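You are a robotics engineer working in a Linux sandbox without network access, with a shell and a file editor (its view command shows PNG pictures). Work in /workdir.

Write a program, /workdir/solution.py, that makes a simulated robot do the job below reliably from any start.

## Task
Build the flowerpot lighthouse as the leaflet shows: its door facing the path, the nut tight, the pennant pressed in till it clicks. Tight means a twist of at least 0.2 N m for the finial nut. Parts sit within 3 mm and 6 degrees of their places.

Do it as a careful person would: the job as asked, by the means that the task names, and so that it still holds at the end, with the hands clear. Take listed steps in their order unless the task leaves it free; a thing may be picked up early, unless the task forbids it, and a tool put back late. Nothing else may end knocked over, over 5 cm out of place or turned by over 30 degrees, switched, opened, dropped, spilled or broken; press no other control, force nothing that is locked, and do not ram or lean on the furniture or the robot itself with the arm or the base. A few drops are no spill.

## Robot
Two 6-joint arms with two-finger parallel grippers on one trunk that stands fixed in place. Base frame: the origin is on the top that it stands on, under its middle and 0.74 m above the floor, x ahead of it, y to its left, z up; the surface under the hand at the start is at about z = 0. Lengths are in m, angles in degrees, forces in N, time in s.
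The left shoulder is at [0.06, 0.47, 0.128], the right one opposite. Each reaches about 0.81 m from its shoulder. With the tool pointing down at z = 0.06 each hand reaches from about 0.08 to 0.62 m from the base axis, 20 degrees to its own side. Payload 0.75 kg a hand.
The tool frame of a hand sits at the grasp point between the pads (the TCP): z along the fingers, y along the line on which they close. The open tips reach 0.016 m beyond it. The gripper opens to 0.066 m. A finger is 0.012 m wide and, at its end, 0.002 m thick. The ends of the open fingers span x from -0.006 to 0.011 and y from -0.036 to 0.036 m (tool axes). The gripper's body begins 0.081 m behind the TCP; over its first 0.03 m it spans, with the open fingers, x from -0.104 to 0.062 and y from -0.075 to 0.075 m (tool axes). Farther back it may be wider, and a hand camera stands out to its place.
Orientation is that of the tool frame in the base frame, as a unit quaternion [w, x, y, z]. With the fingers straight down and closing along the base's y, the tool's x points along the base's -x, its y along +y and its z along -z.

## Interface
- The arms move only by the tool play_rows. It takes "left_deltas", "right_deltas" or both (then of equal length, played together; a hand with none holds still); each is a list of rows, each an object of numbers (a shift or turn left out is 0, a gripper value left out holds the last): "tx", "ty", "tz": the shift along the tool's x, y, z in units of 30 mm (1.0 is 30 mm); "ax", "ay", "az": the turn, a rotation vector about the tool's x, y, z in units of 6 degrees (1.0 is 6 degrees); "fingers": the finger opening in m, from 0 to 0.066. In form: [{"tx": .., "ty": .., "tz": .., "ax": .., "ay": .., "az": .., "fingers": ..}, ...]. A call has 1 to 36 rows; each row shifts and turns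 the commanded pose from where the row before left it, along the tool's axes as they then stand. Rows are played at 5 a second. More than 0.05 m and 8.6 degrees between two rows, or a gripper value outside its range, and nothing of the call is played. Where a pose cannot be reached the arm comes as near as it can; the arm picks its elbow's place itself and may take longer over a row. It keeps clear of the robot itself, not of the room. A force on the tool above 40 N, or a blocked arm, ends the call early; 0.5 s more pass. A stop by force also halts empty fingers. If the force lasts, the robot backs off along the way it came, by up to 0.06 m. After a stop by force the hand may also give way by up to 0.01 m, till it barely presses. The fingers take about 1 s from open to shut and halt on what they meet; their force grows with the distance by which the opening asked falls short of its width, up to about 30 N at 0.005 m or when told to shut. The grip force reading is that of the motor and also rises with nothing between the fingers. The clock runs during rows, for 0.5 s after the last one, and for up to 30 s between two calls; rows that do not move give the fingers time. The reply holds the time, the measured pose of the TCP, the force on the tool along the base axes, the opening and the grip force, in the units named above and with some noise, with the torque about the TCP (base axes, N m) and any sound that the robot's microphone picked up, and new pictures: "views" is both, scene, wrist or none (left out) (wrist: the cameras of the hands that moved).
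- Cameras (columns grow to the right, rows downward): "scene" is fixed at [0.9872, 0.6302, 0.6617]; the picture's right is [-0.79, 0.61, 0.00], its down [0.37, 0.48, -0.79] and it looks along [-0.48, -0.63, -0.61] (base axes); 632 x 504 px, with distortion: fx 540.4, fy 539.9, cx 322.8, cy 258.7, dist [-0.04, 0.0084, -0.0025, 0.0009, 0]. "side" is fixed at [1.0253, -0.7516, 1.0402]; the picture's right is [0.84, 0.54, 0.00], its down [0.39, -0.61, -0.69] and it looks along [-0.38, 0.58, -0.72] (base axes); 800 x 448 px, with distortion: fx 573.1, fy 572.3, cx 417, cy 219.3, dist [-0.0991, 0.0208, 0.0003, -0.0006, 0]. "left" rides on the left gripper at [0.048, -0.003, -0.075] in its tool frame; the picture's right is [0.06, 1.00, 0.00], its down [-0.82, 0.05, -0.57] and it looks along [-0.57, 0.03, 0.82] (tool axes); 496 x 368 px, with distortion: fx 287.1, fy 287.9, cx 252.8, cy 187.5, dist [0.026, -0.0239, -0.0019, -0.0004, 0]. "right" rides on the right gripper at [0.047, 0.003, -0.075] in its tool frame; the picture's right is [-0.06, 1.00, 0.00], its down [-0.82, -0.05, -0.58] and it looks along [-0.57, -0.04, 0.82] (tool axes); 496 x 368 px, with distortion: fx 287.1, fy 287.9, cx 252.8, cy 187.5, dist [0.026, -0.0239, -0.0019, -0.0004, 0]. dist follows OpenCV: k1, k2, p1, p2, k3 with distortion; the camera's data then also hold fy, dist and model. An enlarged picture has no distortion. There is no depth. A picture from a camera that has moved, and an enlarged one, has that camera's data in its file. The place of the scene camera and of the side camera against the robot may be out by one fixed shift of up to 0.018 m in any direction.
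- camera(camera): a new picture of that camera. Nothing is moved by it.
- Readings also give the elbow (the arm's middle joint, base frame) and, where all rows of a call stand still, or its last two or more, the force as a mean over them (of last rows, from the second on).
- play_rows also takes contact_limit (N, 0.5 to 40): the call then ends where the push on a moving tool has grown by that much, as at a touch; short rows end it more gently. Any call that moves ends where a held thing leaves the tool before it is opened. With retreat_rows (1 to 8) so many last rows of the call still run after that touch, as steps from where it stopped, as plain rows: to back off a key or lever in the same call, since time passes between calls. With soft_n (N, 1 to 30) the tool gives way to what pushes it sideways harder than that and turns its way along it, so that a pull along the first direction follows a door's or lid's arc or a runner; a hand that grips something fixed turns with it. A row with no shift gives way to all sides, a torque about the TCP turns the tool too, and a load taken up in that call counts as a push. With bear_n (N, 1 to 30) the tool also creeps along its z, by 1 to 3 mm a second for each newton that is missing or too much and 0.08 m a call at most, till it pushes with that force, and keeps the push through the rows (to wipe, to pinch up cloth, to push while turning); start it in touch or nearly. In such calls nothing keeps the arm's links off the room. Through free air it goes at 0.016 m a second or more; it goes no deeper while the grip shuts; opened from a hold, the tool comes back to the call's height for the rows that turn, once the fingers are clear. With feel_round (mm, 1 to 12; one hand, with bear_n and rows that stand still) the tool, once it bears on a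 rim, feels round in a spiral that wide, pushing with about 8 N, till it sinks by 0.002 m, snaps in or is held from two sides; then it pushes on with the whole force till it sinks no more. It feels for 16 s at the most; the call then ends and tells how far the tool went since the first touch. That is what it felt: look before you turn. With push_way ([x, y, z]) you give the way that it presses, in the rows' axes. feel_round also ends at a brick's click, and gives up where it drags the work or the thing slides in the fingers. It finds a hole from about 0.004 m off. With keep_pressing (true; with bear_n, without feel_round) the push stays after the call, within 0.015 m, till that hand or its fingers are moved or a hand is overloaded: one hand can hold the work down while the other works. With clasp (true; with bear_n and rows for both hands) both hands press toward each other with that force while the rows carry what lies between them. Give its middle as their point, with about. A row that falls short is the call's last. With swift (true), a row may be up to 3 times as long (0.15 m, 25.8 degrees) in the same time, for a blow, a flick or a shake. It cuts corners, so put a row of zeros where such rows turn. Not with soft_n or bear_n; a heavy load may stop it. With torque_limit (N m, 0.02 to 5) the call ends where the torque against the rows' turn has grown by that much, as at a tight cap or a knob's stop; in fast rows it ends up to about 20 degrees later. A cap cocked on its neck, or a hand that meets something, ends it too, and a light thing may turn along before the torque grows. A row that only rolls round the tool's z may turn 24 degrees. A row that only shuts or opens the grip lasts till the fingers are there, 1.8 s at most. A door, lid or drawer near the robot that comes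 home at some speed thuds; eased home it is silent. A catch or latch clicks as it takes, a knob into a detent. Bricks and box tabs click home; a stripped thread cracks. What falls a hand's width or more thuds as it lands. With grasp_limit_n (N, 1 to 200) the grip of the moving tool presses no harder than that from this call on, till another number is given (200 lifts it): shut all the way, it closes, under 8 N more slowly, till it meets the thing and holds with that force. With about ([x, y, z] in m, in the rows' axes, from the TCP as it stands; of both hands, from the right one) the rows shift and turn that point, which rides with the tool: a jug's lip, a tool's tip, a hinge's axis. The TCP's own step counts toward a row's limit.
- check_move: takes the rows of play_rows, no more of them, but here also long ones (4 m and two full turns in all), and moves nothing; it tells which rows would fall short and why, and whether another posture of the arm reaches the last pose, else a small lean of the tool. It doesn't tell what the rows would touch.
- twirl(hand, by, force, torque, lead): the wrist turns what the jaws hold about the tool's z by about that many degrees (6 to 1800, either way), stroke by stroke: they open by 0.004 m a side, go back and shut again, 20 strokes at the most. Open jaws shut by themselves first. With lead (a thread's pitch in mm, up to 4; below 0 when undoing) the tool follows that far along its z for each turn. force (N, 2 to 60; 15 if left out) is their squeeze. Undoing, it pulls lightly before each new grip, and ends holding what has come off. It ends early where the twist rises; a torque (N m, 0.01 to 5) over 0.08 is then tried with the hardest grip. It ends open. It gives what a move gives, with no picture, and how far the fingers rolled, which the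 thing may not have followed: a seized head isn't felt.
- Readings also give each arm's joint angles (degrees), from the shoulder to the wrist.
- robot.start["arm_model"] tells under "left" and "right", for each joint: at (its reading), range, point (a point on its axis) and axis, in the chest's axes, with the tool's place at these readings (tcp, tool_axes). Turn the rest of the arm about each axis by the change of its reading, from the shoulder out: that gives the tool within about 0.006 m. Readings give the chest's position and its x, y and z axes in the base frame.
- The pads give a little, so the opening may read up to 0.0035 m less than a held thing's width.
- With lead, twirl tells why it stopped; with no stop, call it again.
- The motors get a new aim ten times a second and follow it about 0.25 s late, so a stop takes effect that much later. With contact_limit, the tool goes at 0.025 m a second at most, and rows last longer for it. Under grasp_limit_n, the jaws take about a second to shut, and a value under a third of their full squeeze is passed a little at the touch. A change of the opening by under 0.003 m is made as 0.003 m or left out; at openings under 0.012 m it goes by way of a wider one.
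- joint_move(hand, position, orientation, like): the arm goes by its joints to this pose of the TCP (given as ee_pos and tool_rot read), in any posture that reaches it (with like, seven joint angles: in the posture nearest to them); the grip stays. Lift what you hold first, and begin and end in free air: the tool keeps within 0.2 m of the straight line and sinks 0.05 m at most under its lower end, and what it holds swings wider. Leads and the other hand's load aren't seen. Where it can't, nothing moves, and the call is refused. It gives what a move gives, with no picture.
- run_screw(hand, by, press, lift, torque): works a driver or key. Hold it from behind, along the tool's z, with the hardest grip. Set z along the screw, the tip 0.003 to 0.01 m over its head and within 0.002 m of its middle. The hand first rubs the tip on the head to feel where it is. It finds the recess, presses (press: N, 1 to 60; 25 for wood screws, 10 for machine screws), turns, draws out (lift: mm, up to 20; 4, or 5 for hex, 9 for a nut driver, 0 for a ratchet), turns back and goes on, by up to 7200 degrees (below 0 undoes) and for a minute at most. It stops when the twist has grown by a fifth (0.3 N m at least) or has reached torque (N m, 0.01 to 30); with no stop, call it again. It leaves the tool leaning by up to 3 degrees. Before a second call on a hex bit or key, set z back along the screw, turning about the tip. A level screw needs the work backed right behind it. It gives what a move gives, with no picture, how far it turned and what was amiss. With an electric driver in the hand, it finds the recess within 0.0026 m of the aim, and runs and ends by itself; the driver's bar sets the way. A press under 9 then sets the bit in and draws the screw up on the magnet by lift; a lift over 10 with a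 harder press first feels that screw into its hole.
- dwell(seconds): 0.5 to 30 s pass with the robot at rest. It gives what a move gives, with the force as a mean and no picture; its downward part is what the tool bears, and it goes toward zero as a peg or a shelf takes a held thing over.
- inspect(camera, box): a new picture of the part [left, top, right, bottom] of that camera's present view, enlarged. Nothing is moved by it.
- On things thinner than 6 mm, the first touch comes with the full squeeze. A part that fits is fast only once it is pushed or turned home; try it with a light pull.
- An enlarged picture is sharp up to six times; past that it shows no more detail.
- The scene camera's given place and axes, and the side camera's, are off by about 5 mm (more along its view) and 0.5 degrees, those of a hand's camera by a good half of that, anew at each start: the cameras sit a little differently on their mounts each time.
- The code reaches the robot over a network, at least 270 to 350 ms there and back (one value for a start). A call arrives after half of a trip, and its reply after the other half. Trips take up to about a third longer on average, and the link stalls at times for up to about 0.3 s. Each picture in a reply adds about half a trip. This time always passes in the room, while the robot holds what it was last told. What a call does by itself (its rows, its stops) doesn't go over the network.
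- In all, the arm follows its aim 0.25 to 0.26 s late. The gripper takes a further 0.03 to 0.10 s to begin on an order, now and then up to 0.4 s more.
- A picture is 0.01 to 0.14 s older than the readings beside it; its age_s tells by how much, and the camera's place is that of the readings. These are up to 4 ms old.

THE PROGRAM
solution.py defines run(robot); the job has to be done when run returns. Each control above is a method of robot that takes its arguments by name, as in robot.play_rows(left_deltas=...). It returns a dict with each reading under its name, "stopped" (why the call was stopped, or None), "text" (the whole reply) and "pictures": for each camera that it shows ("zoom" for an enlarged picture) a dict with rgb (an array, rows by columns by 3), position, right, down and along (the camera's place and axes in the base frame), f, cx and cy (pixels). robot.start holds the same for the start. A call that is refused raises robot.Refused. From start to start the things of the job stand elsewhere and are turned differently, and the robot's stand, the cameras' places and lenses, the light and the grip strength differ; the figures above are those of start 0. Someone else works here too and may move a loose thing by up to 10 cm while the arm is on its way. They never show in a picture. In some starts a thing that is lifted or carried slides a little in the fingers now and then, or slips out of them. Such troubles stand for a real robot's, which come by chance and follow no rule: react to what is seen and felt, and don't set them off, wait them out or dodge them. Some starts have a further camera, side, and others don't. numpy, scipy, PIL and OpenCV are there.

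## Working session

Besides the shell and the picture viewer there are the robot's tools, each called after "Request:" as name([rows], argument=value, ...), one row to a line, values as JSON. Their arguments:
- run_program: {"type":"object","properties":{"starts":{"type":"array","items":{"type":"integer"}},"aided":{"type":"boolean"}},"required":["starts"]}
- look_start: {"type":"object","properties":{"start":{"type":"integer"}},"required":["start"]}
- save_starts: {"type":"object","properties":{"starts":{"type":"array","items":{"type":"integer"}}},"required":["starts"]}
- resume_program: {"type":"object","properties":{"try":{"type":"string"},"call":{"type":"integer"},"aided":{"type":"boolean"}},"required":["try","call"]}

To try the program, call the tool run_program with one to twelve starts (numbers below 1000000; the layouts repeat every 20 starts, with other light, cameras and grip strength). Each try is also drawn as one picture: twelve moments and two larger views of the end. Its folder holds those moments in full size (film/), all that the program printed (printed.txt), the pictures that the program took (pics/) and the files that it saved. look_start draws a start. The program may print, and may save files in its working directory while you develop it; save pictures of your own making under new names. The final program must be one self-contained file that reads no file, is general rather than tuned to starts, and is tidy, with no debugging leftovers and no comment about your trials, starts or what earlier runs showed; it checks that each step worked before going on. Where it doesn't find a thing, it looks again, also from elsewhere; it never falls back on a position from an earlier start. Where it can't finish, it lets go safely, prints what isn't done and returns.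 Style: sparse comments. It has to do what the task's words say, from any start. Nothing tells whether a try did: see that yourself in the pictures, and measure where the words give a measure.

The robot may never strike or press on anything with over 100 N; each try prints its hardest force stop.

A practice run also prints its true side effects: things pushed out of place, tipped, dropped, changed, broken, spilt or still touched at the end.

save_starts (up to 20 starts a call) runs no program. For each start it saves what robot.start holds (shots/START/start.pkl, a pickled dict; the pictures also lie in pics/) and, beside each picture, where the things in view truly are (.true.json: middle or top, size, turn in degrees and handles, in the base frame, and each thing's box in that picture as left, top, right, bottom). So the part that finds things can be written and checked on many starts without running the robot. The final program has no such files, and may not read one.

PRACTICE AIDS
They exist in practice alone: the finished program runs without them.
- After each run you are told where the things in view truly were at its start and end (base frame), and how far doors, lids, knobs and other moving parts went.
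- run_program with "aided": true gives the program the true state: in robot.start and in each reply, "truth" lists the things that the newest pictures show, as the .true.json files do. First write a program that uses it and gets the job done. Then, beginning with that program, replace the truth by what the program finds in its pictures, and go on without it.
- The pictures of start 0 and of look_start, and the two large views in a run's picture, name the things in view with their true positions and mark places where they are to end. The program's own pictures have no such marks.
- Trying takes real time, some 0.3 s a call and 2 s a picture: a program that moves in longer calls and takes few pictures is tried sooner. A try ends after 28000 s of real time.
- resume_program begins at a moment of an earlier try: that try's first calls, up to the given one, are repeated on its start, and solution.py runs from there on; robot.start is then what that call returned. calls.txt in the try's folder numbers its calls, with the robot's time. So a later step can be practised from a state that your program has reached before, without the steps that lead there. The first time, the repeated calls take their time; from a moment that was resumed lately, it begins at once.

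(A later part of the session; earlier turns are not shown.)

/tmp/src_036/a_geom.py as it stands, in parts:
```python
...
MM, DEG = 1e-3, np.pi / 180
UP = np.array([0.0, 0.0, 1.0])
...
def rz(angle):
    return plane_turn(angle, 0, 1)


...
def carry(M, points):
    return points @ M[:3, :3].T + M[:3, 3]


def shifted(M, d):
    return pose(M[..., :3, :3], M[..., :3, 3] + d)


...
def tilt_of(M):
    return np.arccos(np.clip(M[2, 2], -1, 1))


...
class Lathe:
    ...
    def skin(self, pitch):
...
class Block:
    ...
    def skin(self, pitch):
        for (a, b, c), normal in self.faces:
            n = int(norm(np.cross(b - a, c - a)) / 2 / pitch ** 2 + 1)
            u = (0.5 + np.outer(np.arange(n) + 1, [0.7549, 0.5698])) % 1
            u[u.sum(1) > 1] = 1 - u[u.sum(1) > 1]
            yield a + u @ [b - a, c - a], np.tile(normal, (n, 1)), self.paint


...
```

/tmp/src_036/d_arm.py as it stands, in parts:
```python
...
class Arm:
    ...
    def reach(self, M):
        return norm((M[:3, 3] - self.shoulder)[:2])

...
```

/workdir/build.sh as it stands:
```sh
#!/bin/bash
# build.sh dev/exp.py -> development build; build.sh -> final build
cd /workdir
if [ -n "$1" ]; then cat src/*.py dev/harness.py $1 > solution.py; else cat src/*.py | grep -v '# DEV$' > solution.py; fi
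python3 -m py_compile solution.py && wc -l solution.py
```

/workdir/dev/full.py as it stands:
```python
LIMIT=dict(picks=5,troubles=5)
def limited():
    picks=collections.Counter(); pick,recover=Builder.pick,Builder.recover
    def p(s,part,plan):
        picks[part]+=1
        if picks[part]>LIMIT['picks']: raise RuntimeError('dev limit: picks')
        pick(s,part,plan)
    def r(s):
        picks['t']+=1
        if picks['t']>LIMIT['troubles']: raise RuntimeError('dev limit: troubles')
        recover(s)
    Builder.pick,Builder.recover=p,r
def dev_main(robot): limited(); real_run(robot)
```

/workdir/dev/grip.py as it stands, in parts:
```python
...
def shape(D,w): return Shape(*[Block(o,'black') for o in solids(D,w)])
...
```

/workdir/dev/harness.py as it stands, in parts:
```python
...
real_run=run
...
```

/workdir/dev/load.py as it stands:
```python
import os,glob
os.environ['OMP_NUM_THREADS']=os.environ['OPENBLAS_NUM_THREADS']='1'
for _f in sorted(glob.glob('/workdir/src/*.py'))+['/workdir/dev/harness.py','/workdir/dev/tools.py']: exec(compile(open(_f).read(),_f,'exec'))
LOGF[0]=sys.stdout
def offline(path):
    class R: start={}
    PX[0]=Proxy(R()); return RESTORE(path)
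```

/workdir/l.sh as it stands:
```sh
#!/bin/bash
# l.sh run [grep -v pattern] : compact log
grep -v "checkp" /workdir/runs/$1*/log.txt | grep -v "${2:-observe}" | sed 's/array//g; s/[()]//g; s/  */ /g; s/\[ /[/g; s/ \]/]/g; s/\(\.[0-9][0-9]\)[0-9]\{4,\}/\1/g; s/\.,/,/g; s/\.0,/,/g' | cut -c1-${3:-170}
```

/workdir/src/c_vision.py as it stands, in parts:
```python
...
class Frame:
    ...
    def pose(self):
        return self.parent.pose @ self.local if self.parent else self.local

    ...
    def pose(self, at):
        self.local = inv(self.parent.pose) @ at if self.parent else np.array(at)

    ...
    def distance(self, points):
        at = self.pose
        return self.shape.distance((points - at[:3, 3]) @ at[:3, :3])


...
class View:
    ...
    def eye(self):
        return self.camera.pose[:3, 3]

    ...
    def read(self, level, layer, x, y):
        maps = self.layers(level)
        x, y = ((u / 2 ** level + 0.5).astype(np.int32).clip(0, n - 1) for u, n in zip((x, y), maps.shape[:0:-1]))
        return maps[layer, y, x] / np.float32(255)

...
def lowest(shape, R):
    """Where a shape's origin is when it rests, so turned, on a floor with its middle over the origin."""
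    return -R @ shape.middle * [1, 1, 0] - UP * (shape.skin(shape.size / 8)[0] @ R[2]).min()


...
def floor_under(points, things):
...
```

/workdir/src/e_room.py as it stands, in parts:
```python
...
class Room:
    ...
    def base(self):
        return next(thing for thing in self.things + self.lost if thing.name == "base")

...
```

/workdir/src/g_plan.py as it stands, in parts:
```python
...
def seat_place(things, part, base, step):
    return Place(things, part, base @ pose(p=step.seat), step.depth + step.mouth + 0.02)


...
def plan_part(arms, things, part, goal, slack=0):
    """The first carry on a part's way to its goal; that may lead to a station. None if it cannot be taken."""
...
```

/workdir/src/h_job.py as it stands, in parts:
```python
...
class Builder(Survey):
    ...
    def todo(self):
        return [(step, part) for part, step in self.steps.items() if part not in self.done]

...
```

```bash
cd /workdir; cat > dev/mc.py <<'E'
exec(open('/workdir/dev/load.py').read())
np.set_printoptions(precision=3)
rng=np.random.default_rng(int(sys.argv[1])); T0=time.time()
cks=[f for f in glob.glob('/workdir/runs/03[67]_*/ck_*') if not f.endswith(('flag.pkl','pennant.pkl','surveyed.pkl'))]
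slack=[0]
def say(*a):
    if a[0]=='   slack': slack[0]+=1
n=0
while time.time()-T0<float(sys.argv[2]):
    f=cks[rng.integers(len(cks))]; B=offline(f)
    if not B.todo: continue
    st,p=B.todo[0]; others=[t for t in B.things if t is not p]
    if p not in B.things: continue
    was=p.pose; low=carry(was,p.shape.skin(3*MM)[0])[:,2].min()
    for _ in range(100):
        a=rng.uniform(0,2*np.pi); d=rng.uniform(.04,.1); R=was[:3,:3] if tilt_of(was)>60*DEG else np.eye(3); R=rz(rng.uniform(-.5,.5))@R
        spot=(carry(was,p.shape.middle)+rz(a)@[d,0,0])*[1,1,0]; p.pose=pose(R,spot+lowest(p.shape,R))
        sk=carry(p.pose,p.shape.skin(4*MM)[0]); fl=floor_under(sk,others)
        if np.ptp(fl)>0 or fl[0]>.01 or not .25<spot[0]<.68: continue
        p.pose=shifted(p.pose,UP*fl[0]); sk=sk+UP*fl[0]
        if min(t.distance(sk).min() for t in others if t.name!='board')>.008: break
    else: continue
    slack[0]=0; t=time.time(); G=seat_place(B.things,p,B.base.pose,st); P=plan_part(B.arms,B.things,p,G); n+=1
    if not P or slack[0] or P.cost>12:
        near=min((t.distance(sk).min(),t.name) for t in others if t.name!='board')
        print(f.split('/')[-2],p.name,p.middle,round(tilt_of(p.pose)/DEG),'reach',round(min(a.reach(p.pose) for a in B.arms),2),'near',round(near[0]/MM),near[1],'slack',slack[0],P and (round(P.cost,1),P.end is G),round(time.time()-t),flush=True)
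print('n',n)
E
(python3 dev/mc.py 1 500 > /tmp/mc1.txt 2>&1 &  python3 dev/mc.py 2 500 > /tmp/mc2.txt 2>&1; wait); cat /tmp/mc1.txt /tmp/mc2.txt
```

```text
037_start15 pennant [ 0.618 -0.02   0.005] 89 reach 0.74 near 69 base slack 2 (9.5, True) 15
037_start7 roof [0.57  0.013 0.009] 0 reach 0.68 near 15 base slack 2 (5.0, False) 5
036_start16 pennant [0.636 0.159 0.004] 89 reach 0.66 near 95 base slack 1 (3.3, True) 12
037_start15 pennant [ 0.614 -0.023  0.005] 89 reach 0.74 near 67 base slack 2 (8.5, True) 13
036_start19 hut [0.63  0.011 0.019] 0 reach 0.73 near 10 base slack 3 None 12
036_start3 spacer [ 0.659 -0.482  0.01 ] 90 reach 0.6 near 73 small slack 1 (2.9, True) 4
037_start15 pennant [ 0.545 -0.04   0.005] 89 reach 0.67 near 14 base slack 1 (4.3, True) 24
036_start19 hut [ 0.662 -0.008  0.019] 0 reach 0.76 near 34 base slack 3 None 8
n 1227
036_start19 hut [ 0.639 -0.014  0.019] 0 reach 0.74 near 13 base slack 3 None 15
036_start19 hut [0.636 0.012 0.019] 0 reach 0.74 near 15 base slack 2 (13.3, True) 10
036_start19 hut [0.658 0.014 0.019] 0 reach 0.75 near 39 base slack 3 None 6
n 1125
```

Request:
save_starts(starts=[137,2468,31415,55502,77773,123444,250006,333331,480019,600010,765432,999999])

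```text
shots/137: start.pkl, pics/000_scene.true.json, pics/000_right.true.json, pics/000_left.true.json, pics/000_side.true.json
shots/2468: start.pkl, pics/000_scene.true.json, pics/000_right.true.json, pics/000_left.true.json, pics/000_side.true.json
shots/31415: start.pkl, pics/000_scene.true.json, pics/000_right.true.json, pics/000_left.true.json, pics/000_side.true.json
shots/55502: start.pkl, pics/000_scene.true.json, pics/000_right.true.json, pics/000_left.true.json, pics/000_side.true.json
shots/77773: start.pkl, pics/000_scene.true.json, pics/000_right.true.json, pics/000_left.true.json, pics/000_side.true.json
shots/123444: start.pkl, pics/000_scene.true.json, pics/000_right.true.json, pics/000_left.true.json, pics/000_side.true.json
shots/250006: start.pkl, pics/000_scene.true.json, pics/000_right.true.json, pics/000_left.true.json, pics/000_side.true.json
shots/333331: start.pkl, pics/000_scene.true.json, pics/000_right.true.json, pics/000_left.true.json, pics/000_side.true.json
shots/480019: start.pkl, pics/000_scene.true.json, pics/000_right.true.json, pics/000_left.true.json, pics/000_side.true.json
shots/600010: start.pkl, pics/000_scene.true.json, pics/000_right.true.json, pics/000_left.true.json, pics/000_side.true.json
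shots/765432: start.pkl, pics/000_scene.true.json, pics/000_right.true.json, pics/000_left.true.json, pics/000_side.true.json
shots/999999: start.pkl, pics/000_scene.true.json, pics/000_right.true.json, pics/000_left.true.json, pics/000_side.true.json
```

View /workdir/start0/pics/000_scene.png

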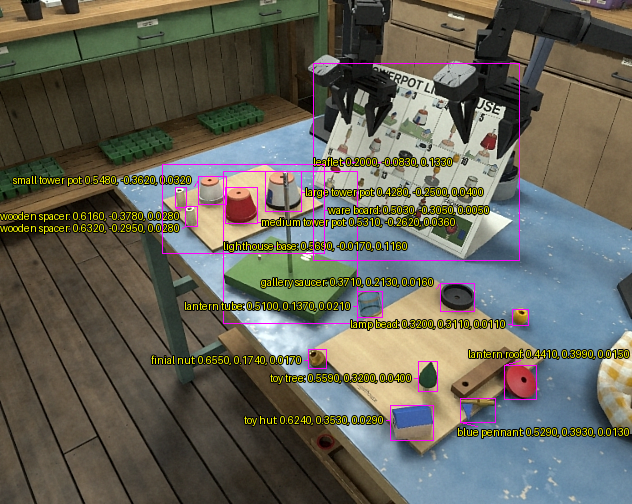

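```bash
cd /workdir; cat dev/full.py > dev/noside.py; cat >> dev/noside.py <<'E'

def dev_main(robot):
    robot.start=dict(robot.start); robot.start['pictures']={k:v for k,v in robot.start['pictures'].items() if k!='side'}
    limited(); real_run(robot)
E
./build.sh dev/noside.py
```

```text
2403 solution.py
```

Request:
run_program(starts=[115,117,100,103,105,109,112,113,116,119], aided=true)

```text
start 115: the program ran to its end; ended at 776 s after 315 calls; force stops 0; side effects: none; picture: runs/039_start115/film.png
truly, at the start (base frame, m): lighthouse base middle [0.502, -0.1, 0.116], turned -3.0 degrees; large tower pot middle [0.429, -0.447, 0.04], turned -42.0 degrees; medium tower pot middle [0.651, -0.466, 0.032], turned -133.0 degrees; small tower pot middle [0.633, -0.315, 0.032], turned -22.0 degrees; wooden spacer middle [0.436, -0.361, 0.028], turned -76.0 degrees; wooden spacer middle [0.592, -0.383, 0.028], turned -65.0 degrees; gallery saucer middle [0.421, 0.112, 0.016], turned 178.0 degrees; lamp bead middle [0.364, 0.272, 0.02], turned -108.0 degrees; lantern tube middle [0.655, 0.147, 0.021], turned -175.0 degrees; lantern roof middle [0.591, 0.271, 0.019], turned -71.0 degrees; toy hut middle [0.424, 0.325, 0.016], turned 98.0 degrees; toy tree middle [0.426, 0.226, 0.04], turned 73.0 degrees; finial nut middle [0.614, 0.064, 0.022], turned 61.0 degrees; blue pennant middle [0.55, 0.026, 0.004], turned -66.0 degrees; leaflet middle [0.193, -0.08, 0.133], turned 88.0 degrees; ware board middle [0.5, 0.17, 0.012], turned 90.0 degrees
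truly, at the end (base frame, m): lighthouse base middle [0.386, -0.07, 0.116], turned 88.0 degrees; large tower pot middle [0.387, -0.07, 0.055], turned 88.0 degrees; medium tower pot middle [0.387, -0.07, 0.102], turned -78.0 degrees; small tower pot middle [0.633, -0.315, 0.032], turned -22.0 degrees; wooden spacer middle [0.436, -0.361, 0.028], turned -76.0 degrees; wooden spacer middle [0.387, -0.07, 0.105], turned -166.0 degrees; gallery saucer middle [0.421, 0.112, 0.016], turned 178.0 degrees; lamp bead middle [0.364, 0.272, 0.02], turned -108.0 degrees; lantern tube middle [0.655, 0.147, 0.021], turned -175.0 degrees; lantern roof middle [0.591, 0.271, 0.019], turned -71.0 degrees; toy hut middle [0.401, 0.001, 0.044], turned -93.0 degrees; toy tree middle [0.401, -0.14, 0.043], turned -6.0 degrees; finial nut middle [0.614, 0.064, 0.022], turned 61.0 degrees; blue pennant middle [0.55, 0.026, 0.004], turned -67.0 degrees; tea towel middle [0.318, 0.452, 0.016], its own corners [[0.324, 0.437, 0.001], [0.379, 0.536, 0.001], [0.361, 0.541, 0.01], [0.209, 0.378, 0.001]], 30% lying open; ware board middle [0.503, -0.352, 0.005], turned 89.0 degrees
no hand can take the spacer
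no hand can take the spacer
no hand can take the spacer
no hand can take the spacer
no hand can take the spacer
no hand can take the spacer
 File "solution.py", line 2269, in run
    builder.build()
    ~~~~~~~~~~~~~^^
  File "solution.py", line 1887, in build
    self.finish()
    ~~~~~~~~~~~^^
  File "solution.py", line 1895, in finish
    self.persist(self.mount, *self.todo[0])
    ~~~~~~~~~~~~^^^^^^^^^^^^^^^^^^^^^^^^^^^
  File "solution.py", line 1902, in persist
    self.recover()
    ~~~~~~~~~~~~^^
  File "solution.py", line 2396, in r
    if picks['t']>LIMIT['troubles']: raise RuntimeError('dev limit: troubles')
                                     ^^^^^^^^^^^^^^^^^^^^^^^^^^^^^^^^^^^^^^^^^
RuntimeError: dev limit: troubles

cpu 261.552391519

start 117: the program ran to its end; ended at 427 s after 139 calls; force stops 0; side effects: none; picture: runs/039_start117/film.png
truly, at the start (base frame, m): lighthouse base middle [0.57, 0.045, 0.116], turned 159.0 degrees; large tower pot middle [0.656, -0.252, 0.038], turned 46.0 degrees; medium tower pot middle [0.467, -0.24, 0.036], turned -94.0 degrees; small tower pot middle [0.657, -0.142, 0.029], turned -16.0 degrees; wooden spacer middle [0.535, -0.273, 0.028], turned 139.0 degrees; wooden spacer middle [0.46, -0.311, 0.028], turned -46.0 degrees; gallery saucer middle [0.365, 0.358, 0.016], turned 73.0 degrees; lamp bead middle [0.349, 0.428, 0.011], turned -43.0 degrees; lantern tube middle [0.646, 0.204, 0.021], turned -33.0 degrees; lantern roof middle [0.486, 0.225, 0.019], turned 21.0 degrees; toy hut middle [0.595, 0.435, 0.029], turned 132.0 degrees; toy tree middle [0.499, 0.438, 0.04], turned 11.0 degrees; finial nut middle [0.454, 0.351, 0.022], turned -132.0 degrees; blue pennant middle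 [0.519, 0.282, 0.013], turned 171.0 degrees; leaflet middle [0.216, -0.074, 0.133], turned 94.0 degrees; ware board middle [0.503, 0.332, 0.012], turned 90.0 degrees
truly, at the end (base frame, m): lighthouse base middle [0.57, 0.045, 0.116], turned 159.0 degrees; large tower pot middle [0.656, -0.252, 0.038], turned 46.0 degrees; medium tower pot middle [0.467, -0.24, 0.036], turned -94.0 degrees; small tower pot middle [0.657, -0.142, 0.029], turned -16.0 degrees; wooden spacer middle [0.535, -0.273, 0.028], turned 139.0 degrees; wooden spacer middle [0.46, -0.311, 0.028], turned -46.0 degrees; gallery saucer middle [0.365, 0.358, 0.016], turned 73.0 degrees; lamp bead middle [0.349, 0.428, 0.011], turned -43.0 degrees; lantern tube middle [0.646, 0.204, 0.021], turned -33.0 degrees; lantern roof middle [0.486, 0.225, 0.019], turned 21.0 degrees; toy hut middle [0.561, 0.384, 0.025], turned 143.0 degrees; toy tree middle [0.642, 0.036, 0.043], turned 36.0 degrees; finial nut middle [0.454, 0.351, 0.022], turned -132.0 degrees; blue pennant middle [0.519, 0.282, 0.013], turned 171.0 degrees; tea towel middle [0.317, 0.604, 0.018], its own corners [[0.324, 0.59, 0.001], [0.37, 0.696, 0.005], [0.362, 0.689, 0.014], [0.209, 0.528, 0.001]], 30% lying open; ware board middle [0.503, 0.332, 0.012], turned 90.0 degrees
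the left arm stopped: stopped in row 7 (left hand): the held thing left the tool; the commanded pose is now the measured one
no hand can take the hut
no hand can take the hut
no hand can take the hut
no hand can take the hut
no hand can take the hut
 File "solution.py", line 2269, in run
    builder.build()
    ~~~~~~~~~~~~~^^
  File "solution.py", line 1887, in build
    self.finish()
    ~~~~~~~~~~~^^
  File "solution.py", line 1895, in finish
    self.persist(self.mount, *self.todo[0])
    ~~~~~~~~~~~~^^^^^^^^^^^^^^^^^^^^^^^^^^^
  File "solution.py", line 1902, in persist
    self.recover()
    ~~~~~~~~~~~~^^
  File "solution.py", line 2396, in r
    if picks['t']>LIMIT['troubles']: raise RuntimeError('dev limit: troubles')
                                     ^^^^^^^^^^^^^^^^^^^^^^^^^^^^^^^^^^^^^^^^^
RuntimeError: dev limit: troubles

cpu 298.83753732599996

start 100: the program ran to its end; ended at 1908 s after 853 calls; force stops 0; side effects: none; picture: runs/039_start100/film.png
truly, at the start (base frame, m): lighthouse base middle [0.569, -0.017, 0.116], turned -70.0 degrees; large tower pot middle [0.428, -0.25, 0.04], turned 90.0 degrees; medium tower pot middle [0.531, -0.262, 0.036], turned 8.0 degrees; small tower pot middle [0.548, -0.362, 0.032], turned -71.0 degrees; wooden spacer middle [0.616, -0.378, 0.028], turned 159.0 degrees; wooden spacer middle [0.632, -0.295, 0.028], turned 141.0 degrees; gallery saucer middle [0.371, 0.213, 0.016], turned 2.0 degrees; lamp bead middle [0.32, 0.311, 0.011], turned -57.0 degrees; lantern tube middle [0.51, 0.137, 0.021], turned 67.0 degrees; lantern roof middle [0.441, 0.399, 0.015], turned 105.0 degrees; toy hut middle [0.624, 0.353, 0.029], turned 61.0 degrees; toy tree middle [0.559, 0.32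, 0.04], turned 108.0 degrees; finial nut middle [0.655, 0.174, 0.017], turned -60.0 degrees; blue pennant middle [0.529, 0.393, 0.013], turned 47.0 degrees; leaflet middle [0.2, -0.083, 0.133], turned 98.0 degrees; ware board middle [0.503, -0.305, 0.005], turned 90.0 degrees
truly, at the end (base frame, m): lighthouse base middle [0.449, 0.002, 0.116], turned -130.0 degrees; large tower pot middle [0.449, 0.002, 0.055], turned -131.0 degrees; medium tower pot middle [0.449, 0.002, 0.102], turned 111.0 degrees; small tower pot middle [0.448, 0.002, 0.149], turned 48.0 degrees; wooden spacer middle [0.449, 0.002, 0.105], turned -156.0 degrees; wooden spacer middle [0.449, 0.002, 0.148], turned 173.0 degrees; gallery saucer middle [0.449, 0.002, 0.179], turned 103.0 degrees; lamp bead middle [0.449, 0.002, 0.188], turned 7.0 degrees; lantern tube middle [0.448, 0.002, 0.193], turned 58.0 degrees; lantern roof middle [0.448, 0.002, 0.213], turned -53.0 degrees; toy hut middle [0.394, -0.044, 0.044], turned 50.0 degrees; toy tree middle [0.48, 0.067, 0.043], turned 85.0 degrees; finial nut middle [0.449, 0.002, 0.236], turned -68.0 degrees; blue pennant middle [0.458, 0.01, 0.262], turned 38.0 degrees; tea towel middle [0.317, 0.554, 0.018], its own corners [[0.324, 0.54, 0.001], [0.37, 0.646, 0.005], [0.362, 0.639, 0.014], [0.209, 0.478, 0.001]], 30% lying open; ware board middle [0.503, -0.305, 0.005], turned 90.0 degrees
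cpu 352.404220837

start 103: the program ran to its end; ended at 840 s after 353 calls; force stops 0; side effects: none; picture: runs/039_start103/film.png
truly, at the start (base frame, m): lighthouse base middle [0.543, -0.099, 0.116], turned -62.0 degrees; large tower pot middle [0.425, -0.315, 0.04], turned 90.0 degrees; medium tower pot middle [0.538, -0.282, 0.036], turned -1.0 degrees; small tower pot middle [0.543, -0.497, 0.031], turned 104.0 degrees; wooden spacer middle [0.618, -0.513, 0.009], turned 2.0 degrees; wooden spacer middle [0.6, -0.31, 0.028], turned -152.0 degrees; gallery saucer middle [0.341, 0.191, 0.012], turned -76.0 degrees; lamp bead middle [0.401, 0.096, 0.02], turned 67.0 degrees; lantern tube middle [0.606, 0.301, 0.022], turned -2.0 degrees; lantern roof middle [0.425, 0.179, 0.019], turned -55.0 degrees; toy hut middle [0.675, 0.109, 0.016], turned -173.0 degrees; toy tree middle [0.46, 0.072, 0.04], turned 166.0 degrees; finial nut middle [0.629, 0.205, 0.022], turned -160.0 degrees; blue pennant middle [0.537, 0.307, 0.005], turned 43.0 degrees; leaflet middle [0.186, -0.093, 0.133], turned 96.0 degrees; ware board middle [0.498, 0.172, 0.012], turned 89.0 degrees
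truly, at the end (base frame, m): lighthouse base middle [0.424, -0.038, 0.116], turned -3.0 degrees; large tower pot middle [0.424, -0.037, 0.055], turned -4.0 degrees; medium tower pot middle [0.424, -0.037, 0.102], turned -58.0 degrees; small tower pot middle [0.543, -0.497, 0.031], turned 104.0 degrees; wooden spacer middle [0.424, -0.037, 0.105], turned 44.0 degrees; wooden spacer middle [0.6, -0.31, 0.028], turned -152.0 degrees; gallery saucer middle [0.341, 0.191, 0.012], turned -76.0 degrees; lamp bead middle [0.401, 0.096, 0.02], turned 67.0 degrees; lantern tube middle [0.606, 0.301, 0.022], turned -2.0 degrees; lantern roof middle [0.425, 0.179, 0.019], turned -55.0 degrees; toy hut middle [0.494, -0.054, 0.044], turned 177.0 degrees; toy tree middle [0.353, -0.051, 0.043], turned 152.0 degrees; finial nut middle [0.629, 0.205, 0.022], turned -160.0 degrees; blue pennant middle [0.537, 0.307, 0.005], turned 43.0 degrees; tea towel middle [0.317, 0.454, 0.018], its own corners [[0.324, 0.44, 0.001], [0.37, 0.546, 0.005], [0.362, 0.539, 0.014], [0.209, 0.378, 0.001]], 30% lying open; ware board middle [0.5, -0.37, 0.005], turned 90.0 degrees
no hand can take the spacer
no hand can take the spacer
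no hand can take the spacer
no hand can take the spacer
no hand can take the spacer
no hand can take the spacer
 File "solution.py", line 2269, in run
    builder.build()
    ~~~~~~~~~~~~~^^
  File "solution.py", line 1887, in build
    self.finish()
    ~~~~~~~~~~~^^
  File "solution.py", line 1895, in finish
    self.persist(self.mount, *self.todo[0])
    ~~~~~~~~~~~~^^^^^^^^^^^^^^^^^^^^^^^^^^^
  File "solution.py", line 1902, in persist
    self.recover()
    ~~~~~~~~~~~~^^
  File "solution.py", line 2396, in r
    if picks['t']>LIMIT['troubles']: raise RuntimeError('dev limit: troubles')
                                     ^^^^^^^^^^^^^^^^^^^^^^^^^^^^^^^^^^^^^^^^^
RuntimeError: dev limit: troubles

cpu 298.261726352

start 105: the program ran to its end; ended at 2173 s after 993 calls; force stops 0; side effects: none; picture: runs/039_start105/film.png
truly, at the start (base frame, m): lighthouse base middle [0.51, 0.0, 0.116], turned 90.0 degrees; large tower pot middle [0.459, -0.175, 0.04], turned 113.0 degrees; medium tower pot middle [0.473, -0.376, 0.036], turned -50.0 degrees; small tower pot middle [0.644, -0.289, 0.031], turned -107.0 degrees; wooden spacer middle [0.619, -0.391, 0.028], turned 176.0 degrees; wooden spacer middle [0.558, -0.38, 0.028], turned 9.0 degrees; gallery saucer middle [0.372, 0.292, 0.016], turned -106.0 degrees; lamp bead middle [0.365, 0.379, 0.02], turned 104.0 degrees; lantern tube middle [0.541, 0.206, 0.025], turned 30.0 degrees; lantern roof middle [0.653, 0.27, 0.014], turned 55.0 degrees; toy hut middle [0.607, 0.36, 0.029], turned 37.0 degrees; toy tree middle [0.518, 0.326, 0.04], turned -48.0 degrees; finial nut middle [0.435, 0.419, 0.012], turned 173.0 degrees; blue pennant middle [0.453, 0.142, 0.01], turned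 6.0 degrees; leaflet middle [0.215, -0.042, 0.133], turned 85.0 degrees; ware board middle [0.5, 0.27, 0.012], turned 90.0 degrees
truly, at the end (base frame, m): lighthouse base middle [0.446, 0.01, 0.116], turned -179.0 degrees; large tower pot middle [0.446, 0.01, 0.055], turned -178.0 degrees; medium tower pot middle [0.446, 0.01, 0.102], turned 100.0 degrees; small tower pot middle [0.446, 0.01, 0.149], turned -77.0 degrees; wooden spacer middle [0.445, 0.01, 0.105], turned 126.0 degrees; wooden spacer middle [0.446, 0.01, 0.148], turned -25.0 degrees; gallery saucer middle [0.446, 0.01, 0.179], turned -20.0 degrees; lamp bead middle [0.445, 0.01, 0.188], turned 169.0 degrees; lantern tube middle [0.445, 0.01, 0.193], turned 83.0 degrees; lantern roof middle [0.446, 0.011, 0.213], turned -10.0 degrees; toy hut middle [0.375, 0.02, 0.044], turned 1.0 degrees; toy tree middle [0.515, 0.03, 0.043], turned -178.0 degrees; finial nut middle [0.446, 0.01, 0.236], turned -20.0 degrees; blue pennant middle [0.434, 0.01, 0.262], turned -179.0 degrees; tea towel middle [0.317, 0.554, 0.018], its own corners [[0.324, 0.54, 0.001], [0.37, 0.646, 0.005], [0.362, 0.639, 0.014], [0.209, 0.478, 0.001]], 30% lying open; ware board middle [0.498, 0.271, 0.012], turned 90.0 degrees
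the tree does not go in
the tree is not where it should be
the left arm stopped: stopped in row 10 (left hand): the held thing left the tool; the commanded pose is now the measured one
cpu 363.199099809

start 109: the program ran to its end; ended at 2095 s after 947 calls; force stops 0; side effects: none; picture: runs/039_start109/film.png
truly, at the start (base frame, m): lighthouse base middle [0.528, -0.109, 0.116], turned 96.0 degrees; large tower pot middle [0.437, -0.315, 0.04], turned 86.0 degrees; medium tower pot middle [0.475, -0.474, 0.036], turned -49.0 degrees; small tower pot middle [0.621, -0.441, 0.032], turned -137.0 degrees; wooden spacer middle [0.477, -0.39, 0.028], turned -28.0 degrees; wooden spacer middle [0.647, -0.279, 0.028], turned 91.0 degrees; gallery saucer middle [0.385, 0.103, 0.016], turned 88.0 degrees; lamp bead middle [0.379, 0.269, 0.02], turned -156.0 degrees; lantern tube middle [0.657, 0.069, 0.021], turned -132.0 degrees; lantern roof middle [0.559, 0.105, 0.019], turned -4.0 degrees; toy hut middle [0.599, 0.228, 0.029], turned -86.0 degrees; toy tree middle [0.514, 0.296, 0.031], turned 159.0 degrees; finial nut middle [0.444, 0.287, 0.022], turned -60.0 degrees; blue pennant middle [0.483, 0.065, 0.013], turned 104.0 degrees; leaflet middle [0.181, -0.089, 0.133], turned 88.0 degrees; ware board middle [0.5, 0.17, 0.012], turned 90.0 degrees
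truly, at the end (base frame, m): lighthouse base middle [0.393, -0.065, 0.116], turned 173.0 degrees; large tower pot middle [0.393, -0.064, 0.055], turned 172.0 degrees; medium tower pot middle [0.393, -0.065, 0.102], turned -19.0 degrees; small tower pot middle [0.393, -0.064, 0.149], turned -111.0 degrees; wooden spacer middle [0.393, -0.065, 0.105], turned 105.0 degrees; wooden spacer middle [0.393, -0.065, 0.148], turned 98.0 degrees; gallery saucer middle [0.393, -0.064, 0.179], turned 165.0 degrees; lamp bead middle [0.393, -0.065, 0.188], turned 51.0 degrees; lantern tube middle [0.394, -0.064, 0.193], turned -167.0 degrees; lantern roof middle [0.394, -0.064, 0.213], turned -52.0 degrees; toy hut middle [0.325, -0.044, 0.044], turned 173.0 degrees; toy tree middle [0.465, -0.056, 0.043], turned 107.0 degrees; finial nut middle [0.393, -0.065, 0.236], turned 9.0 degrees; blue pennant middle [0.382, -0.063, 0.262], turned 170.0 degrees; tea towel middle [0.317, 0.454, 0.018], its own corners [[0.324, 0.44, 0.001], [0.37, 0.546, 0.005], [0.362, 0.539, 0.014], [0.209, 0.378, 0.001]], 30% lying open; ware board middle [0.508, -0.375, 0.005], turned 86.0 degrees
the left arm stopped: stopped in row 4 (left hand): the held thing left the tool; the commanded pose is now the measured one
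cpu 340.98278060900003

start 112: the program ran to its end; ended at 1950 s after 865 calls; force stops 0; side effects: none; picture: runs/039_start112/film.png
truly, at the start (base frame, m): lighthouse base middle [0.538, -0.1, 0.116], turned -142.0 degrees; large tower pot middle [0.511, -0.279, 0.04], turned -86.0 degrees; medium tower pot middle [0.507, -0.478, 0.036], turned -171.0 degrees; small tower pot middle [0.61, -0.334, 0.032], turned -148.0 degrees; wooden spacer middle [0.596, -0.25, 0.028], turned -86.0 degrees; wooden spacer middle [0.655, -0.256, 0.028], turned -60.0 degrees; gallery saucer middle [0.44, 0.112, 0.016], turned 0.0 degrees; lamp bead middle [0.423, 0.27, 0.02], turned -129.0 degrees; lantern tube middle [0.698, 0.205, 0.025], turned -178.0 degrees; lantern roof middle [0.562, 0.18, 0.019], turned 96.0 degrees; toy hut middle [0.605, 0.117, 0.029], turned -54.0 degrees; toy tree middle [0.631, 0.227, 0.04], turned -126.0 degrees; finial nut middle [0.489, 0.192, 0.022], turned 166.0 degrees; blue pennant middle [0.608, 0.295, 0.008], turned -64.0 degrees; leaflet middle [0.171, 0.83, 0.133], turned 90.0 degrees; leaflet middle [0.236, -0.065, 0.133], turned 89.0 degrees
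truly, at the end (base frame, m): lighthouse base middle [0.444, -0.035, 0.116], turned 173.0 degrees; large tower pot middle [0.445, -0.034, 0.055], turned 173.0 degrees; medium tower pot middle [0.444, -0.034, 0.102], turned -27.0 degrees; small tower pot middle [0.445, -0.035, 0.149], turned -146.0 degrees; wooden spacer middle [0.445, -0.034, 0.105], turned -60.0 degrees; wooden spacer middle [0.445, -0.034, 0.148], turned -38.0 degrees; gallery saucer middle [0.445, -0.035, 0.179], turned 32.0 degrees; lamp bead middle [0.445, -0.035, 0.188], turned 77.0 degrees; lantern tube middle [0.445, -0.034, 0.193], turned 121.0 degrees; lantern roof middle [0.445, -0.035, 0.213], turned 128.0 degrees; toy hut middle [0.375, -0.015, 0.044], turned 173.0 degrees; toy tree middle [0.516, -0.025, 0.043], turned -168.0 degrees; finial nut middle [0.444, -0.035, 0.236], turned 103.0 degrees; blue pennant middle [0.433, -0.033, 0.262], turned 172.0 degrees; tea towel middle [0.367, 0.454, 0.018], its own corners [[0.374, 0.44, 0.001], [0.42, 0.546, 0.005], [0.412, 0.539, 0.014], [0.259, 0.378, 0.001]], 30% lying open; ware board middle [0.544, -0.364, 0.005], turned 95.0 degrees
cpu 288.298964604

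start 113: the program ran to its end; ended at 1145 s after 589 calls; force stops 0; side effects: light large is still touched; picture: runs/039_start113/film.png
truly, at the start (base frame, m): lighthouse base middle [0.476, -0.087, 0.116], turned 163.0 degrees; large tower pot middle [0.656, -0.422, 0.038], turned 15.0 degrees; medium tower pot middle [0.463, -0.438, 0.036], turned 175.0 degrees; small tower pot middle [0.624, -0.315, 0.032], turned 32.0 degrees; wooden spacer middle [0.548, -0.276, 0.028], turned -89.0 degrees; wooden spacer middle [0.542, -0.464, 0.028], turned -64.0 degrees; gallery saucer middle [0.39, 0.171, 0.016], turned -132.0 degrees; lamp bead middle [0.263, 0.131, 0.011], turned -110.0 degrees; lantern tube middle [0.651, 0.123, 0.022], turned -92.0 degrees; lantern roof middle [0.469, 0.08, 0.019], turned 167.0 degrees; toy hut middle [0.566, 0.301, 0.026], turned 151.0 degrees; toy tree middle [0.456, 0.282, 0.04], turned 70.0 degrees; finial nut middle [0.563, 0.217, 0.022], turned -94.0 degrees; blue pennant middle [0.621, 0.278, 0.013], turned -108.0 degrees; leaflet middle [0.187, -0.124, 0.133], turned 89.0 degrees; leaflet middle [0.121, 0.83, 0.133], turned 90.0 degrees
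truly, at the end (base frame, m): lighthouse base middle [0.416, -0.039, 0.116], turned -176.0 degrees; large tower pot middle [0.413, -0.036, 0.226], turned 151.0 degrees; medium tower pot middle [0.463, -0.438, 0.036], turned 175.0 degrees; small tower pot middle [0.624, -0.315, 0.032], turned 32.0 degrees; wooden spacer middle [0.548, -0.276, 0.028], turned -89.0 degrees; wooden spacer middle [0.542, -0.464, 0.028], turned -64.0 degrees; gallery saucer middle [0.39, 0.171, 0.016], turned -132.0 degrees; lamp bead middle [0.263, 0.131, 0.011], turned -110.0 degrees; lantern tube middle [0.651, 0.123, 0.022], turned -92.0 degrees; lantern roof middle [0.469, 0.08, 0.019], turned 167.0 degrees; toy hut middle [0.344, -0.032, 0.044], turned 4.0 degrees; toy tree middle [0.485, -0.017, 0.043], turned -96.0 degrees; finial nut middle [0.563, 0.217, 0.022], turned -94.0 degrees; blue pennant middle [0.621, 0.278, 0.013], turned -108.0 degrees; tea towel middle [0.317, 0.454, 0.018], its own corners [[0.324, 0.44, 0.001], [0.37, 0.546, 0.005], [0.362, 0.539, 0.014], [0.209, 0.378, 0.001]], 30% lying open; leaflet middle [0.187, -0.124, 0.133], turned 89.0 degrees
the large does not go in
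no clear way for the right arm
the large does not go in
the large does not go in
the large does not go in
no clear way for the right arm
 File "solution.py", line 2269, in run
    builder.build()
    ~~~~~~~~~~~~~^^
  File "solution.py", line 1887, in build
    self.finish()
    ~~~~~~~~~~~^^
  File "solution.py", line 1895, in finish
    self.persist(self.mount, *self.todo[0])
    ~~~~~~~~~~~~^^^^^^^^^^^^^^^^^^^^^^^^^^^
  File "solution.py", line 1902, in persist
    self.recover()
    ~~~~~~~~~~~~^^
  File "solution.py", line 2396, in r
    if picks['t']>LIMIT['troubles']: raise RuntimeError('dev limit: troubles')
                                     ^^^^^^^^^^^^^^^^^^^^^^^^^^^^^^^^^^^^^^^^^
RuntimeError: dev limit: troubles

cpu 215.892201142

start 116: the program ran to its end; ended at 1844 s after 855 calls; force stops 0; side effects: none; picture: runs/039_start116/film.png
truly, at the start (base frame, m): lighthouse base middle [0.537, -0.012, 0.116], turned 161.0 degrees; large tower pot middle [0.52, -0.281, 0.04], turned -12.0 degrees; medium tower pot middle [0.425, -0.33, 0.036], turned 90.0 degrees; small tower pot middle [0.619, -0.353, 0.032], turned 17.0 degrees; wooden spacer middle [0.594, -0.189, 0.028], turned -84.0 degrees; wooden spacer middle [0.457, -0.401, 0.019], turned 100.0 degrees; gallery saucer middle [0.368, 0.361, 0.016], turned 6.0 degrees; lamp bead middle [0.415, 0.289, 0.02], turned -107.0 degrees; lantern tube middle [0.49, 0.178, 0.025], turned 88.0 degrees; lantern roof middle [0.496, 0.268, 0.019], turned 5.0 degrees; toy hut middle [0.613, 0.333, 0.029], turned -171.0 degrees; toy tree middle [0.536, 0.344, 0.04], turned -24.0 degrees; finial nut middle [0.547, 0.207, 0.022], turned -156.0 degrees; blue pennant middle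 [0.591, 0.2, 0.013], turned 126.0 degrees; leaflet middle [0.189, -0.011, 0.133], turned 83.0 degrees; ware board middle [0.5, -0.27, 0.005], turned 90.0 degrees
truly, at the end (base frame, m): lighthouse base middle [0.445, 0.047, 0.116], turned 177.0 degrees; large tower pot middle [0.445, 0.047, 0.055], turned 177.0 degrees; medium tower pot middle [0.445, 0.048, 0.102], turned -142.0 degrees; small tower pot middle [0.445, 0.047, 0.149], turned 112.0 degrees; wooden spacer middle [0.444, 0.047, 0.105], turned -7.0 degrees; wooden spacer middle [0.444, 0.047, 0.148], turned -116.0 degrees; gallery saucer middle [0.445, 0.047, 0.179], turned -151.0 degrees; lamp bead middle [0.445, 0.047, 0.188], turned 102.0 degrees; lantern tube middle [0.444, 0.047, 0.193], turned 62.0 degrees; lantern roof middle [0.445, 0.046, 0.213], turned -42.0 degrees; toy hut middle [0.374, 0.062, 0.044], turned 177.0 degrees; toy tree middle [0.515, 0.061, 0.043], turned -105.0 degrees; finial nut middle [0.445, 0.047, 0.236], turned -129.0 degrees; blue pennant middle [0.433, 0.048, 0.262], turned 176.0 degrees; tea towel middle [0.317, 0.554, 0.018], its own corners [[0.324, 0.54, 0.001], [0.37, 0.646, 0.005], [0.362, 0.639, 0.014], [0.209, 0.478, 0.001]], 30% lying open; ware board middle [0.492, 0.253, 0.012], turned 88.0 degrees
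cpu 306.28688655499997

start 119: the program ran to its end; ended at 2021 s after 877 calls; force stops 0; side effects: none; picture: runs/039_start119/film.png
truly, at the start (base frame, m): lighthouse base middle [0.578, -0.087, 0.116], turned 144.0 degrees; large tower pot middle [0.479, -0.32, 0.04], turned 95.0 degrees; medium tower pot middle [0.488, -0.434, 0.036], turned 95.0 degrees; small tower pot middle [0.625, -0.48, 0.032], turned -114.0 degrees; wooden spacer middle [0.641, -0.392, 0.028], turned -31.0 degrees; wooden spacer middle [0.562, -0.409, 0.028], turned -172.0 degrees; gallery saucer middle [0.465, 0.095, 0.016], turned 90.0 degrees; lamp bead middle [0.442, 0.178, 0.02], turned 49.0 degrees; lantern tube middle [0.55, 0.095, 0.025], turned 90.0 degrees; lantern roof middle [0.574, 0.176, 0.019], turned -99.0 degrees; toy hut middle [0.684, 0.074, 0.029], turned -89.0 degrees; toy tree middle [0.664, 0.241, 0.04], turned 80.0 degrees; finial nut middle [0.586, 0.304, 0.017], turned 1.0 degrees; blue pennant middle [0.502, 0.177, 0.013], turned 61.0 degrees; leaflet middle [0.281, 0.0, 0.133], turned 89.0 degrees; ware board middle [0.55, 0.17, 0.012], turned 90.0 degrees
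truly, at the end (base frame, m): lighthouse base middle [0.506, -0.039, 0.116], turned 177.0 degrees; large tower pot middle [0.505, -0.04, 0.055], turned 178.0 degrees; medium tower pot middle [0.506, -0.039, 0.102], turned -139.0 degrees; small tower pot middle [0.506, -0.039, 0.149], turned -56.0 degrees; wooden spacer middle [0.506, -0.04, 0.105], turned 8.0 degrees; wooden spacer middle [0.505, -0.04, 0.148], turned -74.0 degrees; gallery saucer middle [0.506, -0.04, 0.179], turned 56.0 degrees; lamp bead middle [0.506, -0.039, 0.188], turned 8.0 degrees; lantern tube middle [0.505, -0.041, 0.193], turned 41.0 degrees; lantern roof middle [0.505, -0.04, 0.213], turned -116.0 degrees; toy hut middle [0.435, -0.024, 0.044], turned 177.0 degrees; toy tree middle [0.576, -0.024, 0.043], turned 48.0 degrees; finial nut middle [0.506, -0.039, 0.236], turned -85.0 degrees; blue pennant middle [0.494, -0.038, 0.262], turned 175.0 degrees; tea towel middle [0.367, 0.454, 0.018], its own corners [[0.374, 0.44, 0.001], [0.42, 0.546, 0.005], [0.412, 0.539, 0.014], [0.259, 0.378, 0.001]], 30% lying open; ware board middle [0.558, -0.368, 0.005], turned 95.0 degrees
no clear way for the right arm
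cpu 366.682704408
```

```bash
cd /workdir; for s in 115 103 117 113 100; do echo "== $s"; grep "surveyed \[" runs/039_start$s/log.txt | tail -1 | sed "s/np.float64//g; s/[(),']//g" | cut -c1-420; done; python3 - <<'E'
exec(open('/workdir/dev/load.py').read())
import json
np.set_printoptions(precision=3)
for s in (115,103):
    B=offline(sorted(glob.glob(f'/workdir/runs/039_start{s}/ck_*'))[-1])
    print(s,[(t.middle,round(tilt_of(t.pose)/DEG)) for t in B.things+B.lost if t.name=='spacer'])
E
```

```text
== 115
[45 112s] surveyed [base 0.82 0 board 0.85 0 board 0.85 0 leaflet 0.45 0 rack 0.79 0 saucer 0.76 0 roof 0.82 0 hut 0.76 90 tree 0.73 0 tube 0.63 18 clutter 0.21 0 clutter 0.16 0 large 0.74 0 medium 0.79 9 small 0.8 0 bead 0.67 0 pennant 0.7 89 spacer 0.6 0 spacer 0.48 0] lost [nut]
== 103
[50 122s] surveyed [base 0.79 0 board 0.83 0 board 0.83 0 leaflet 0.46 0 rack 0.77 0 roof 0.8 0 hut 0.86 88 tree 0.7 0 bead 0.68 0 nut 0.66 0 clutter 0.27 0 clutter 0.13 0 clutter 0.14 0 clutter 0.15 0 large 0.65 0 medium 0.61 0 small 0.82 18 saucer 0.75 12 pennant 0.61 78 spacer 0.85 90 spacer 0.53 0 tube 0.65 19] lost []
== 117
[45 119s] surveyed [base 0.72 0 board 0.77 0 board 0.77 0 leaflet 0.36 0 rack 0.59 0 large 0.79 11 medium 0.78 0 small 0.77 12 saucer 0.78 0 spacer 0.63 0 clutter 0.15 0 clutter 0.25 0 clutter 0.18 0 clutter 0.23 0 clutter 0.18 0 roof 0.0 0 hut 0.56 0 tree 0.57 0 bead 0.49 85 nut 0.0 0 pennant 0.0 91 tube 0.64 16] lost [spacer]
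== 113
[55 145s] surveyed [base 0.79 0 board 0.86 0 board 0.8 0 leaflet 0.41 0 rack 0.59 0 medium 0.77 0 small 0.75 0 saucer 0.75 0 roof 0.83 0 nut 0.68 0 spacer 0.69 0 clutter 0.26 0 clutter 0.24 0 large 0.81 11 hut 0.75 15 tree 0.74 0 bead 0.66 0 pennant 0.64 89 spacer 0.65 0 tube 0.64 22] lost []
== 100
[47 114s] surveyed [base 0.78 0 board 0.86 0 board 0.84 0 leaflet 0.47 0 rack 0.69 0 large 0.75 0 medium 0.77 0 small 0.74 0 saucer 0.77 0 hut 0.76 0 tree 0.7 0 clutter 0.23 0 roof 0.84 27 bead 0.71 0 nut 0.69 24 pennant 0.66 92 spacer 0.7 0 spacer 0.69 0 tube 0.62 19] lost []
115 [(array([ 0.389, -0.066,  0.103]), 0), (array([ 0.434, -0.366,  0.019]), 0)]
103 [(array([ 0.419, -0.038,  0.103]), 0), (array([ 0.593, -0.305,  0.019]), 0)]
```

```bash
cd /workdir; ./l.sh 039_start117 zzz 170 | awk '{n=substr($1,2)+0} (n>=95&&n<=125)' | head -14; echo; ./l.sh 039_start113 zzz 170 | awk '{n=substr($1,2)+0} (n>=150&&n<=300)' | head -40
```

```text
[99 242s] observe1 left {'tree': 0.76, 'base': 0.78} moved [-0. -0.2 0.2 0.1 -0.1 -0.2]
[99 242s] left at [-0.6 0.4 -0.] 0.65
[99 242s] DONE tree [-0.6 0.4 -0.] 0.46 -159.54
[101 242s] PLAN hut left 0.3 lean 30 0 18.0 0 180 [508.8 81.1 22.4]
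[105 259s] observe1 left {'hut': 0.72} moved [0.5 1.6 -2. 0.6 -0.1 -0.2]
[109 269s] at grasp [-0.6 0. -0.1 0.3 0.2 -0.5] [-0.3 0.5 0.4]
[110 272s] shut 47.9 49.0 [0.9 -0.5 -0.2] 13.3
[112 277s] !! ['stopped in row 7 left hand: the held thing left the tool; the commanded pose is now the measured one'] stopped in row 7 left hand: the held thing left the
[113 278s] TROUBLE the left arm stopped: stopped in row 7 left hand: the held thing left the tool; the commanded pose is now the measured one ['persist', 'mount', 'move',
[122 291s] find hut 0.21 [556.3 307.4 146.3] 7 was [556.3 307.4 146.3] [[561, 384, 25.], 143, 89]
[123 291s] find hut 0.73 [554.8 392.8 13.5] 88 was [556.3 307.4 146.3] [[561, 384, 25.], 143, 89]
[123 291s] slack
[123 291s] slack
[123 291s] slack

[151 388s] observe1 right {'large': 0.79, 'base': 0.68} moved [1.5 0.5 1.1 0.1 0.7 -0.5]
[151 388s] seen [0.6 -3.8 79.5] 1.86 [-0.3 -1.2 -1.4]
[157 399s] observe1 right {'large': 0.8, 'base': 0.78} moved [2.3 -0.3 1.1 -0.2 -0.2 0.3]
[157 399s] seen [-2.4 -0.1 6.] 0.51 [0.5 -0.1 -0.6]
[161 404s] observe1 right {'large': 0.8, 'base': 0.8} moved [1.2 -1.1 1.3 -0.1 0.3 0.2]
[161 404s] seen [-1. 1.2 4.] 0.57 [0.7 0.4 -1.4]
[166 411s] observe1 right {'large': 0.79, 'base': 0.79} moved [0.7 -0.5 0.4 -0.1 0.1 0.1]
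[166 411s] seen [-0.9 0.4 5.] 0.77 [1.9 2.6 0.6]
[170 417s] observe1 right {'large': 0.78, 'base': 0.79} moved [0.8 -0.4 0.4 0. 0. 0.]
[170 417s] seen [-1. 0.5 5.] 0.29 [1.4 1.4 -0.2]
[178 429s] observe1 right {'large': 0.78, 'base': 0.78} moved [0.3 -0.2 0.4 0.1 0.2 -0.1]
[178 429s] seen [-0.7 -0.1 5.6] 0.20 [1.4 -0.1 -0.4]
[181 434s] observe1 right {'large': 0.75, 'base': 0.79} moved [0.9 -0.5 0.5 -0.1 -0.1 0.3]
[181 434s] seen [-1.8 -0.3 5.1] 0.98 [1.7 1.1 6.7]
[191 450s] observe1 right {'large': 0.75, 'base': 0.78} moved [0.2 -0.5 0.5 -0.1 -0. 0.1]
[191 450s] seen [0.5 0.8 5.4] 1.27 [0.8 0.9 0.6]
[194 454s] observe1 right {'large': 0.77, 'base': 0.78} moved [0.2 0.2 0.1 0.1 0.1 -0.1]
[194 454s] seen [-0.5 -0.2 5.6] 1.44 [-0.4 -0.1 7.8]
[199 462s] observe1 right {'large': 0.77, 'base': 0.78} moved [0. 0. -0.1 -0. 0. -0.]
[199 462s] seen [-0.3 0.1 5.5] 0.22 [0.5 0.1 -0.4]
[202 466s] observe1 right {'large': 0.73, 'base': 0.78} moved [-0.2 0.1 0. 0. -0. 0.1]
[202 466s] seen [-1.5 -1.6 5.2] 2.94 [-0.5 0.4 5.4]
[212 482s] observe1 right {'large': 0.71, 'base': 0.78} moved [0.1 -0.5 -0.4 -0.3 -0.5 0.2]
[212 482s] seen [0.6 -0.6 5.1] 1.51 [0.4 2.1 2.3]
[215 486s] observe1 right {'large': 0.71, 'base': 0.78} moved [0.1 -0.3 -0. -0.1 -0.1 0.1]
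[215 486s] seen [0.1 -1. 5.1] 1.36 [-1.1 -0.3 6.2]
[225 503s] observe1 right {'large': 0.7, 'base': 0.78} moved [-0.3 0.5 -0.1 -0. -0.2 -0.]
[225 503s] seen [1.5 -1.6 4.8] 0.80 [-0.7 0.2 0.8]
[225 503s] TROUBLE the large does not go in ['persist', 'mount', 'move', 'insert']
[229 512s] TROUBLE no clear way for the right arm ['persist', 'r', 'recover', 'give_back', 'set_down', 'travel', 'route']
[237 530s] observe1 right {'large': 0.79} moved [-0.9 -0. -2.3 0.5 0.3 -0.5]
[246 547s] door 0.7 2
[246 547s] PLAN large right 1.9 lean 47 0 54.0 300 270 [407.6 -41. 23.8]
[250 557s] observe1 right {'large': 0.83} moved [0.4 0.4 -0.6 -0.1 -0.2 -0.2]
[250 557s] door 0.67 -3
[252 563s] at grasp [-0.7 -0.9 0.4 -0.1 0.2 0.1] [-2. -1.2 0.3]
[253 565s] shut 58.9 56.0 [-3. -1.4 0.5] 12.9
[258 578s] observe1 right {'large': 0.8, 'base': 0.65} moved [0.1 -0.3 0.1 0.3 0.4 -0.4]
[258 578s] seen [0.1 3.1 77.4] 1.04 [0.3 0.5 -0.6]
[264 588s] observe1 right {'large': 0.79, 'base': 0.8} moved [1.8 -0.8 1.1 -0.2 0. 0.4]
```

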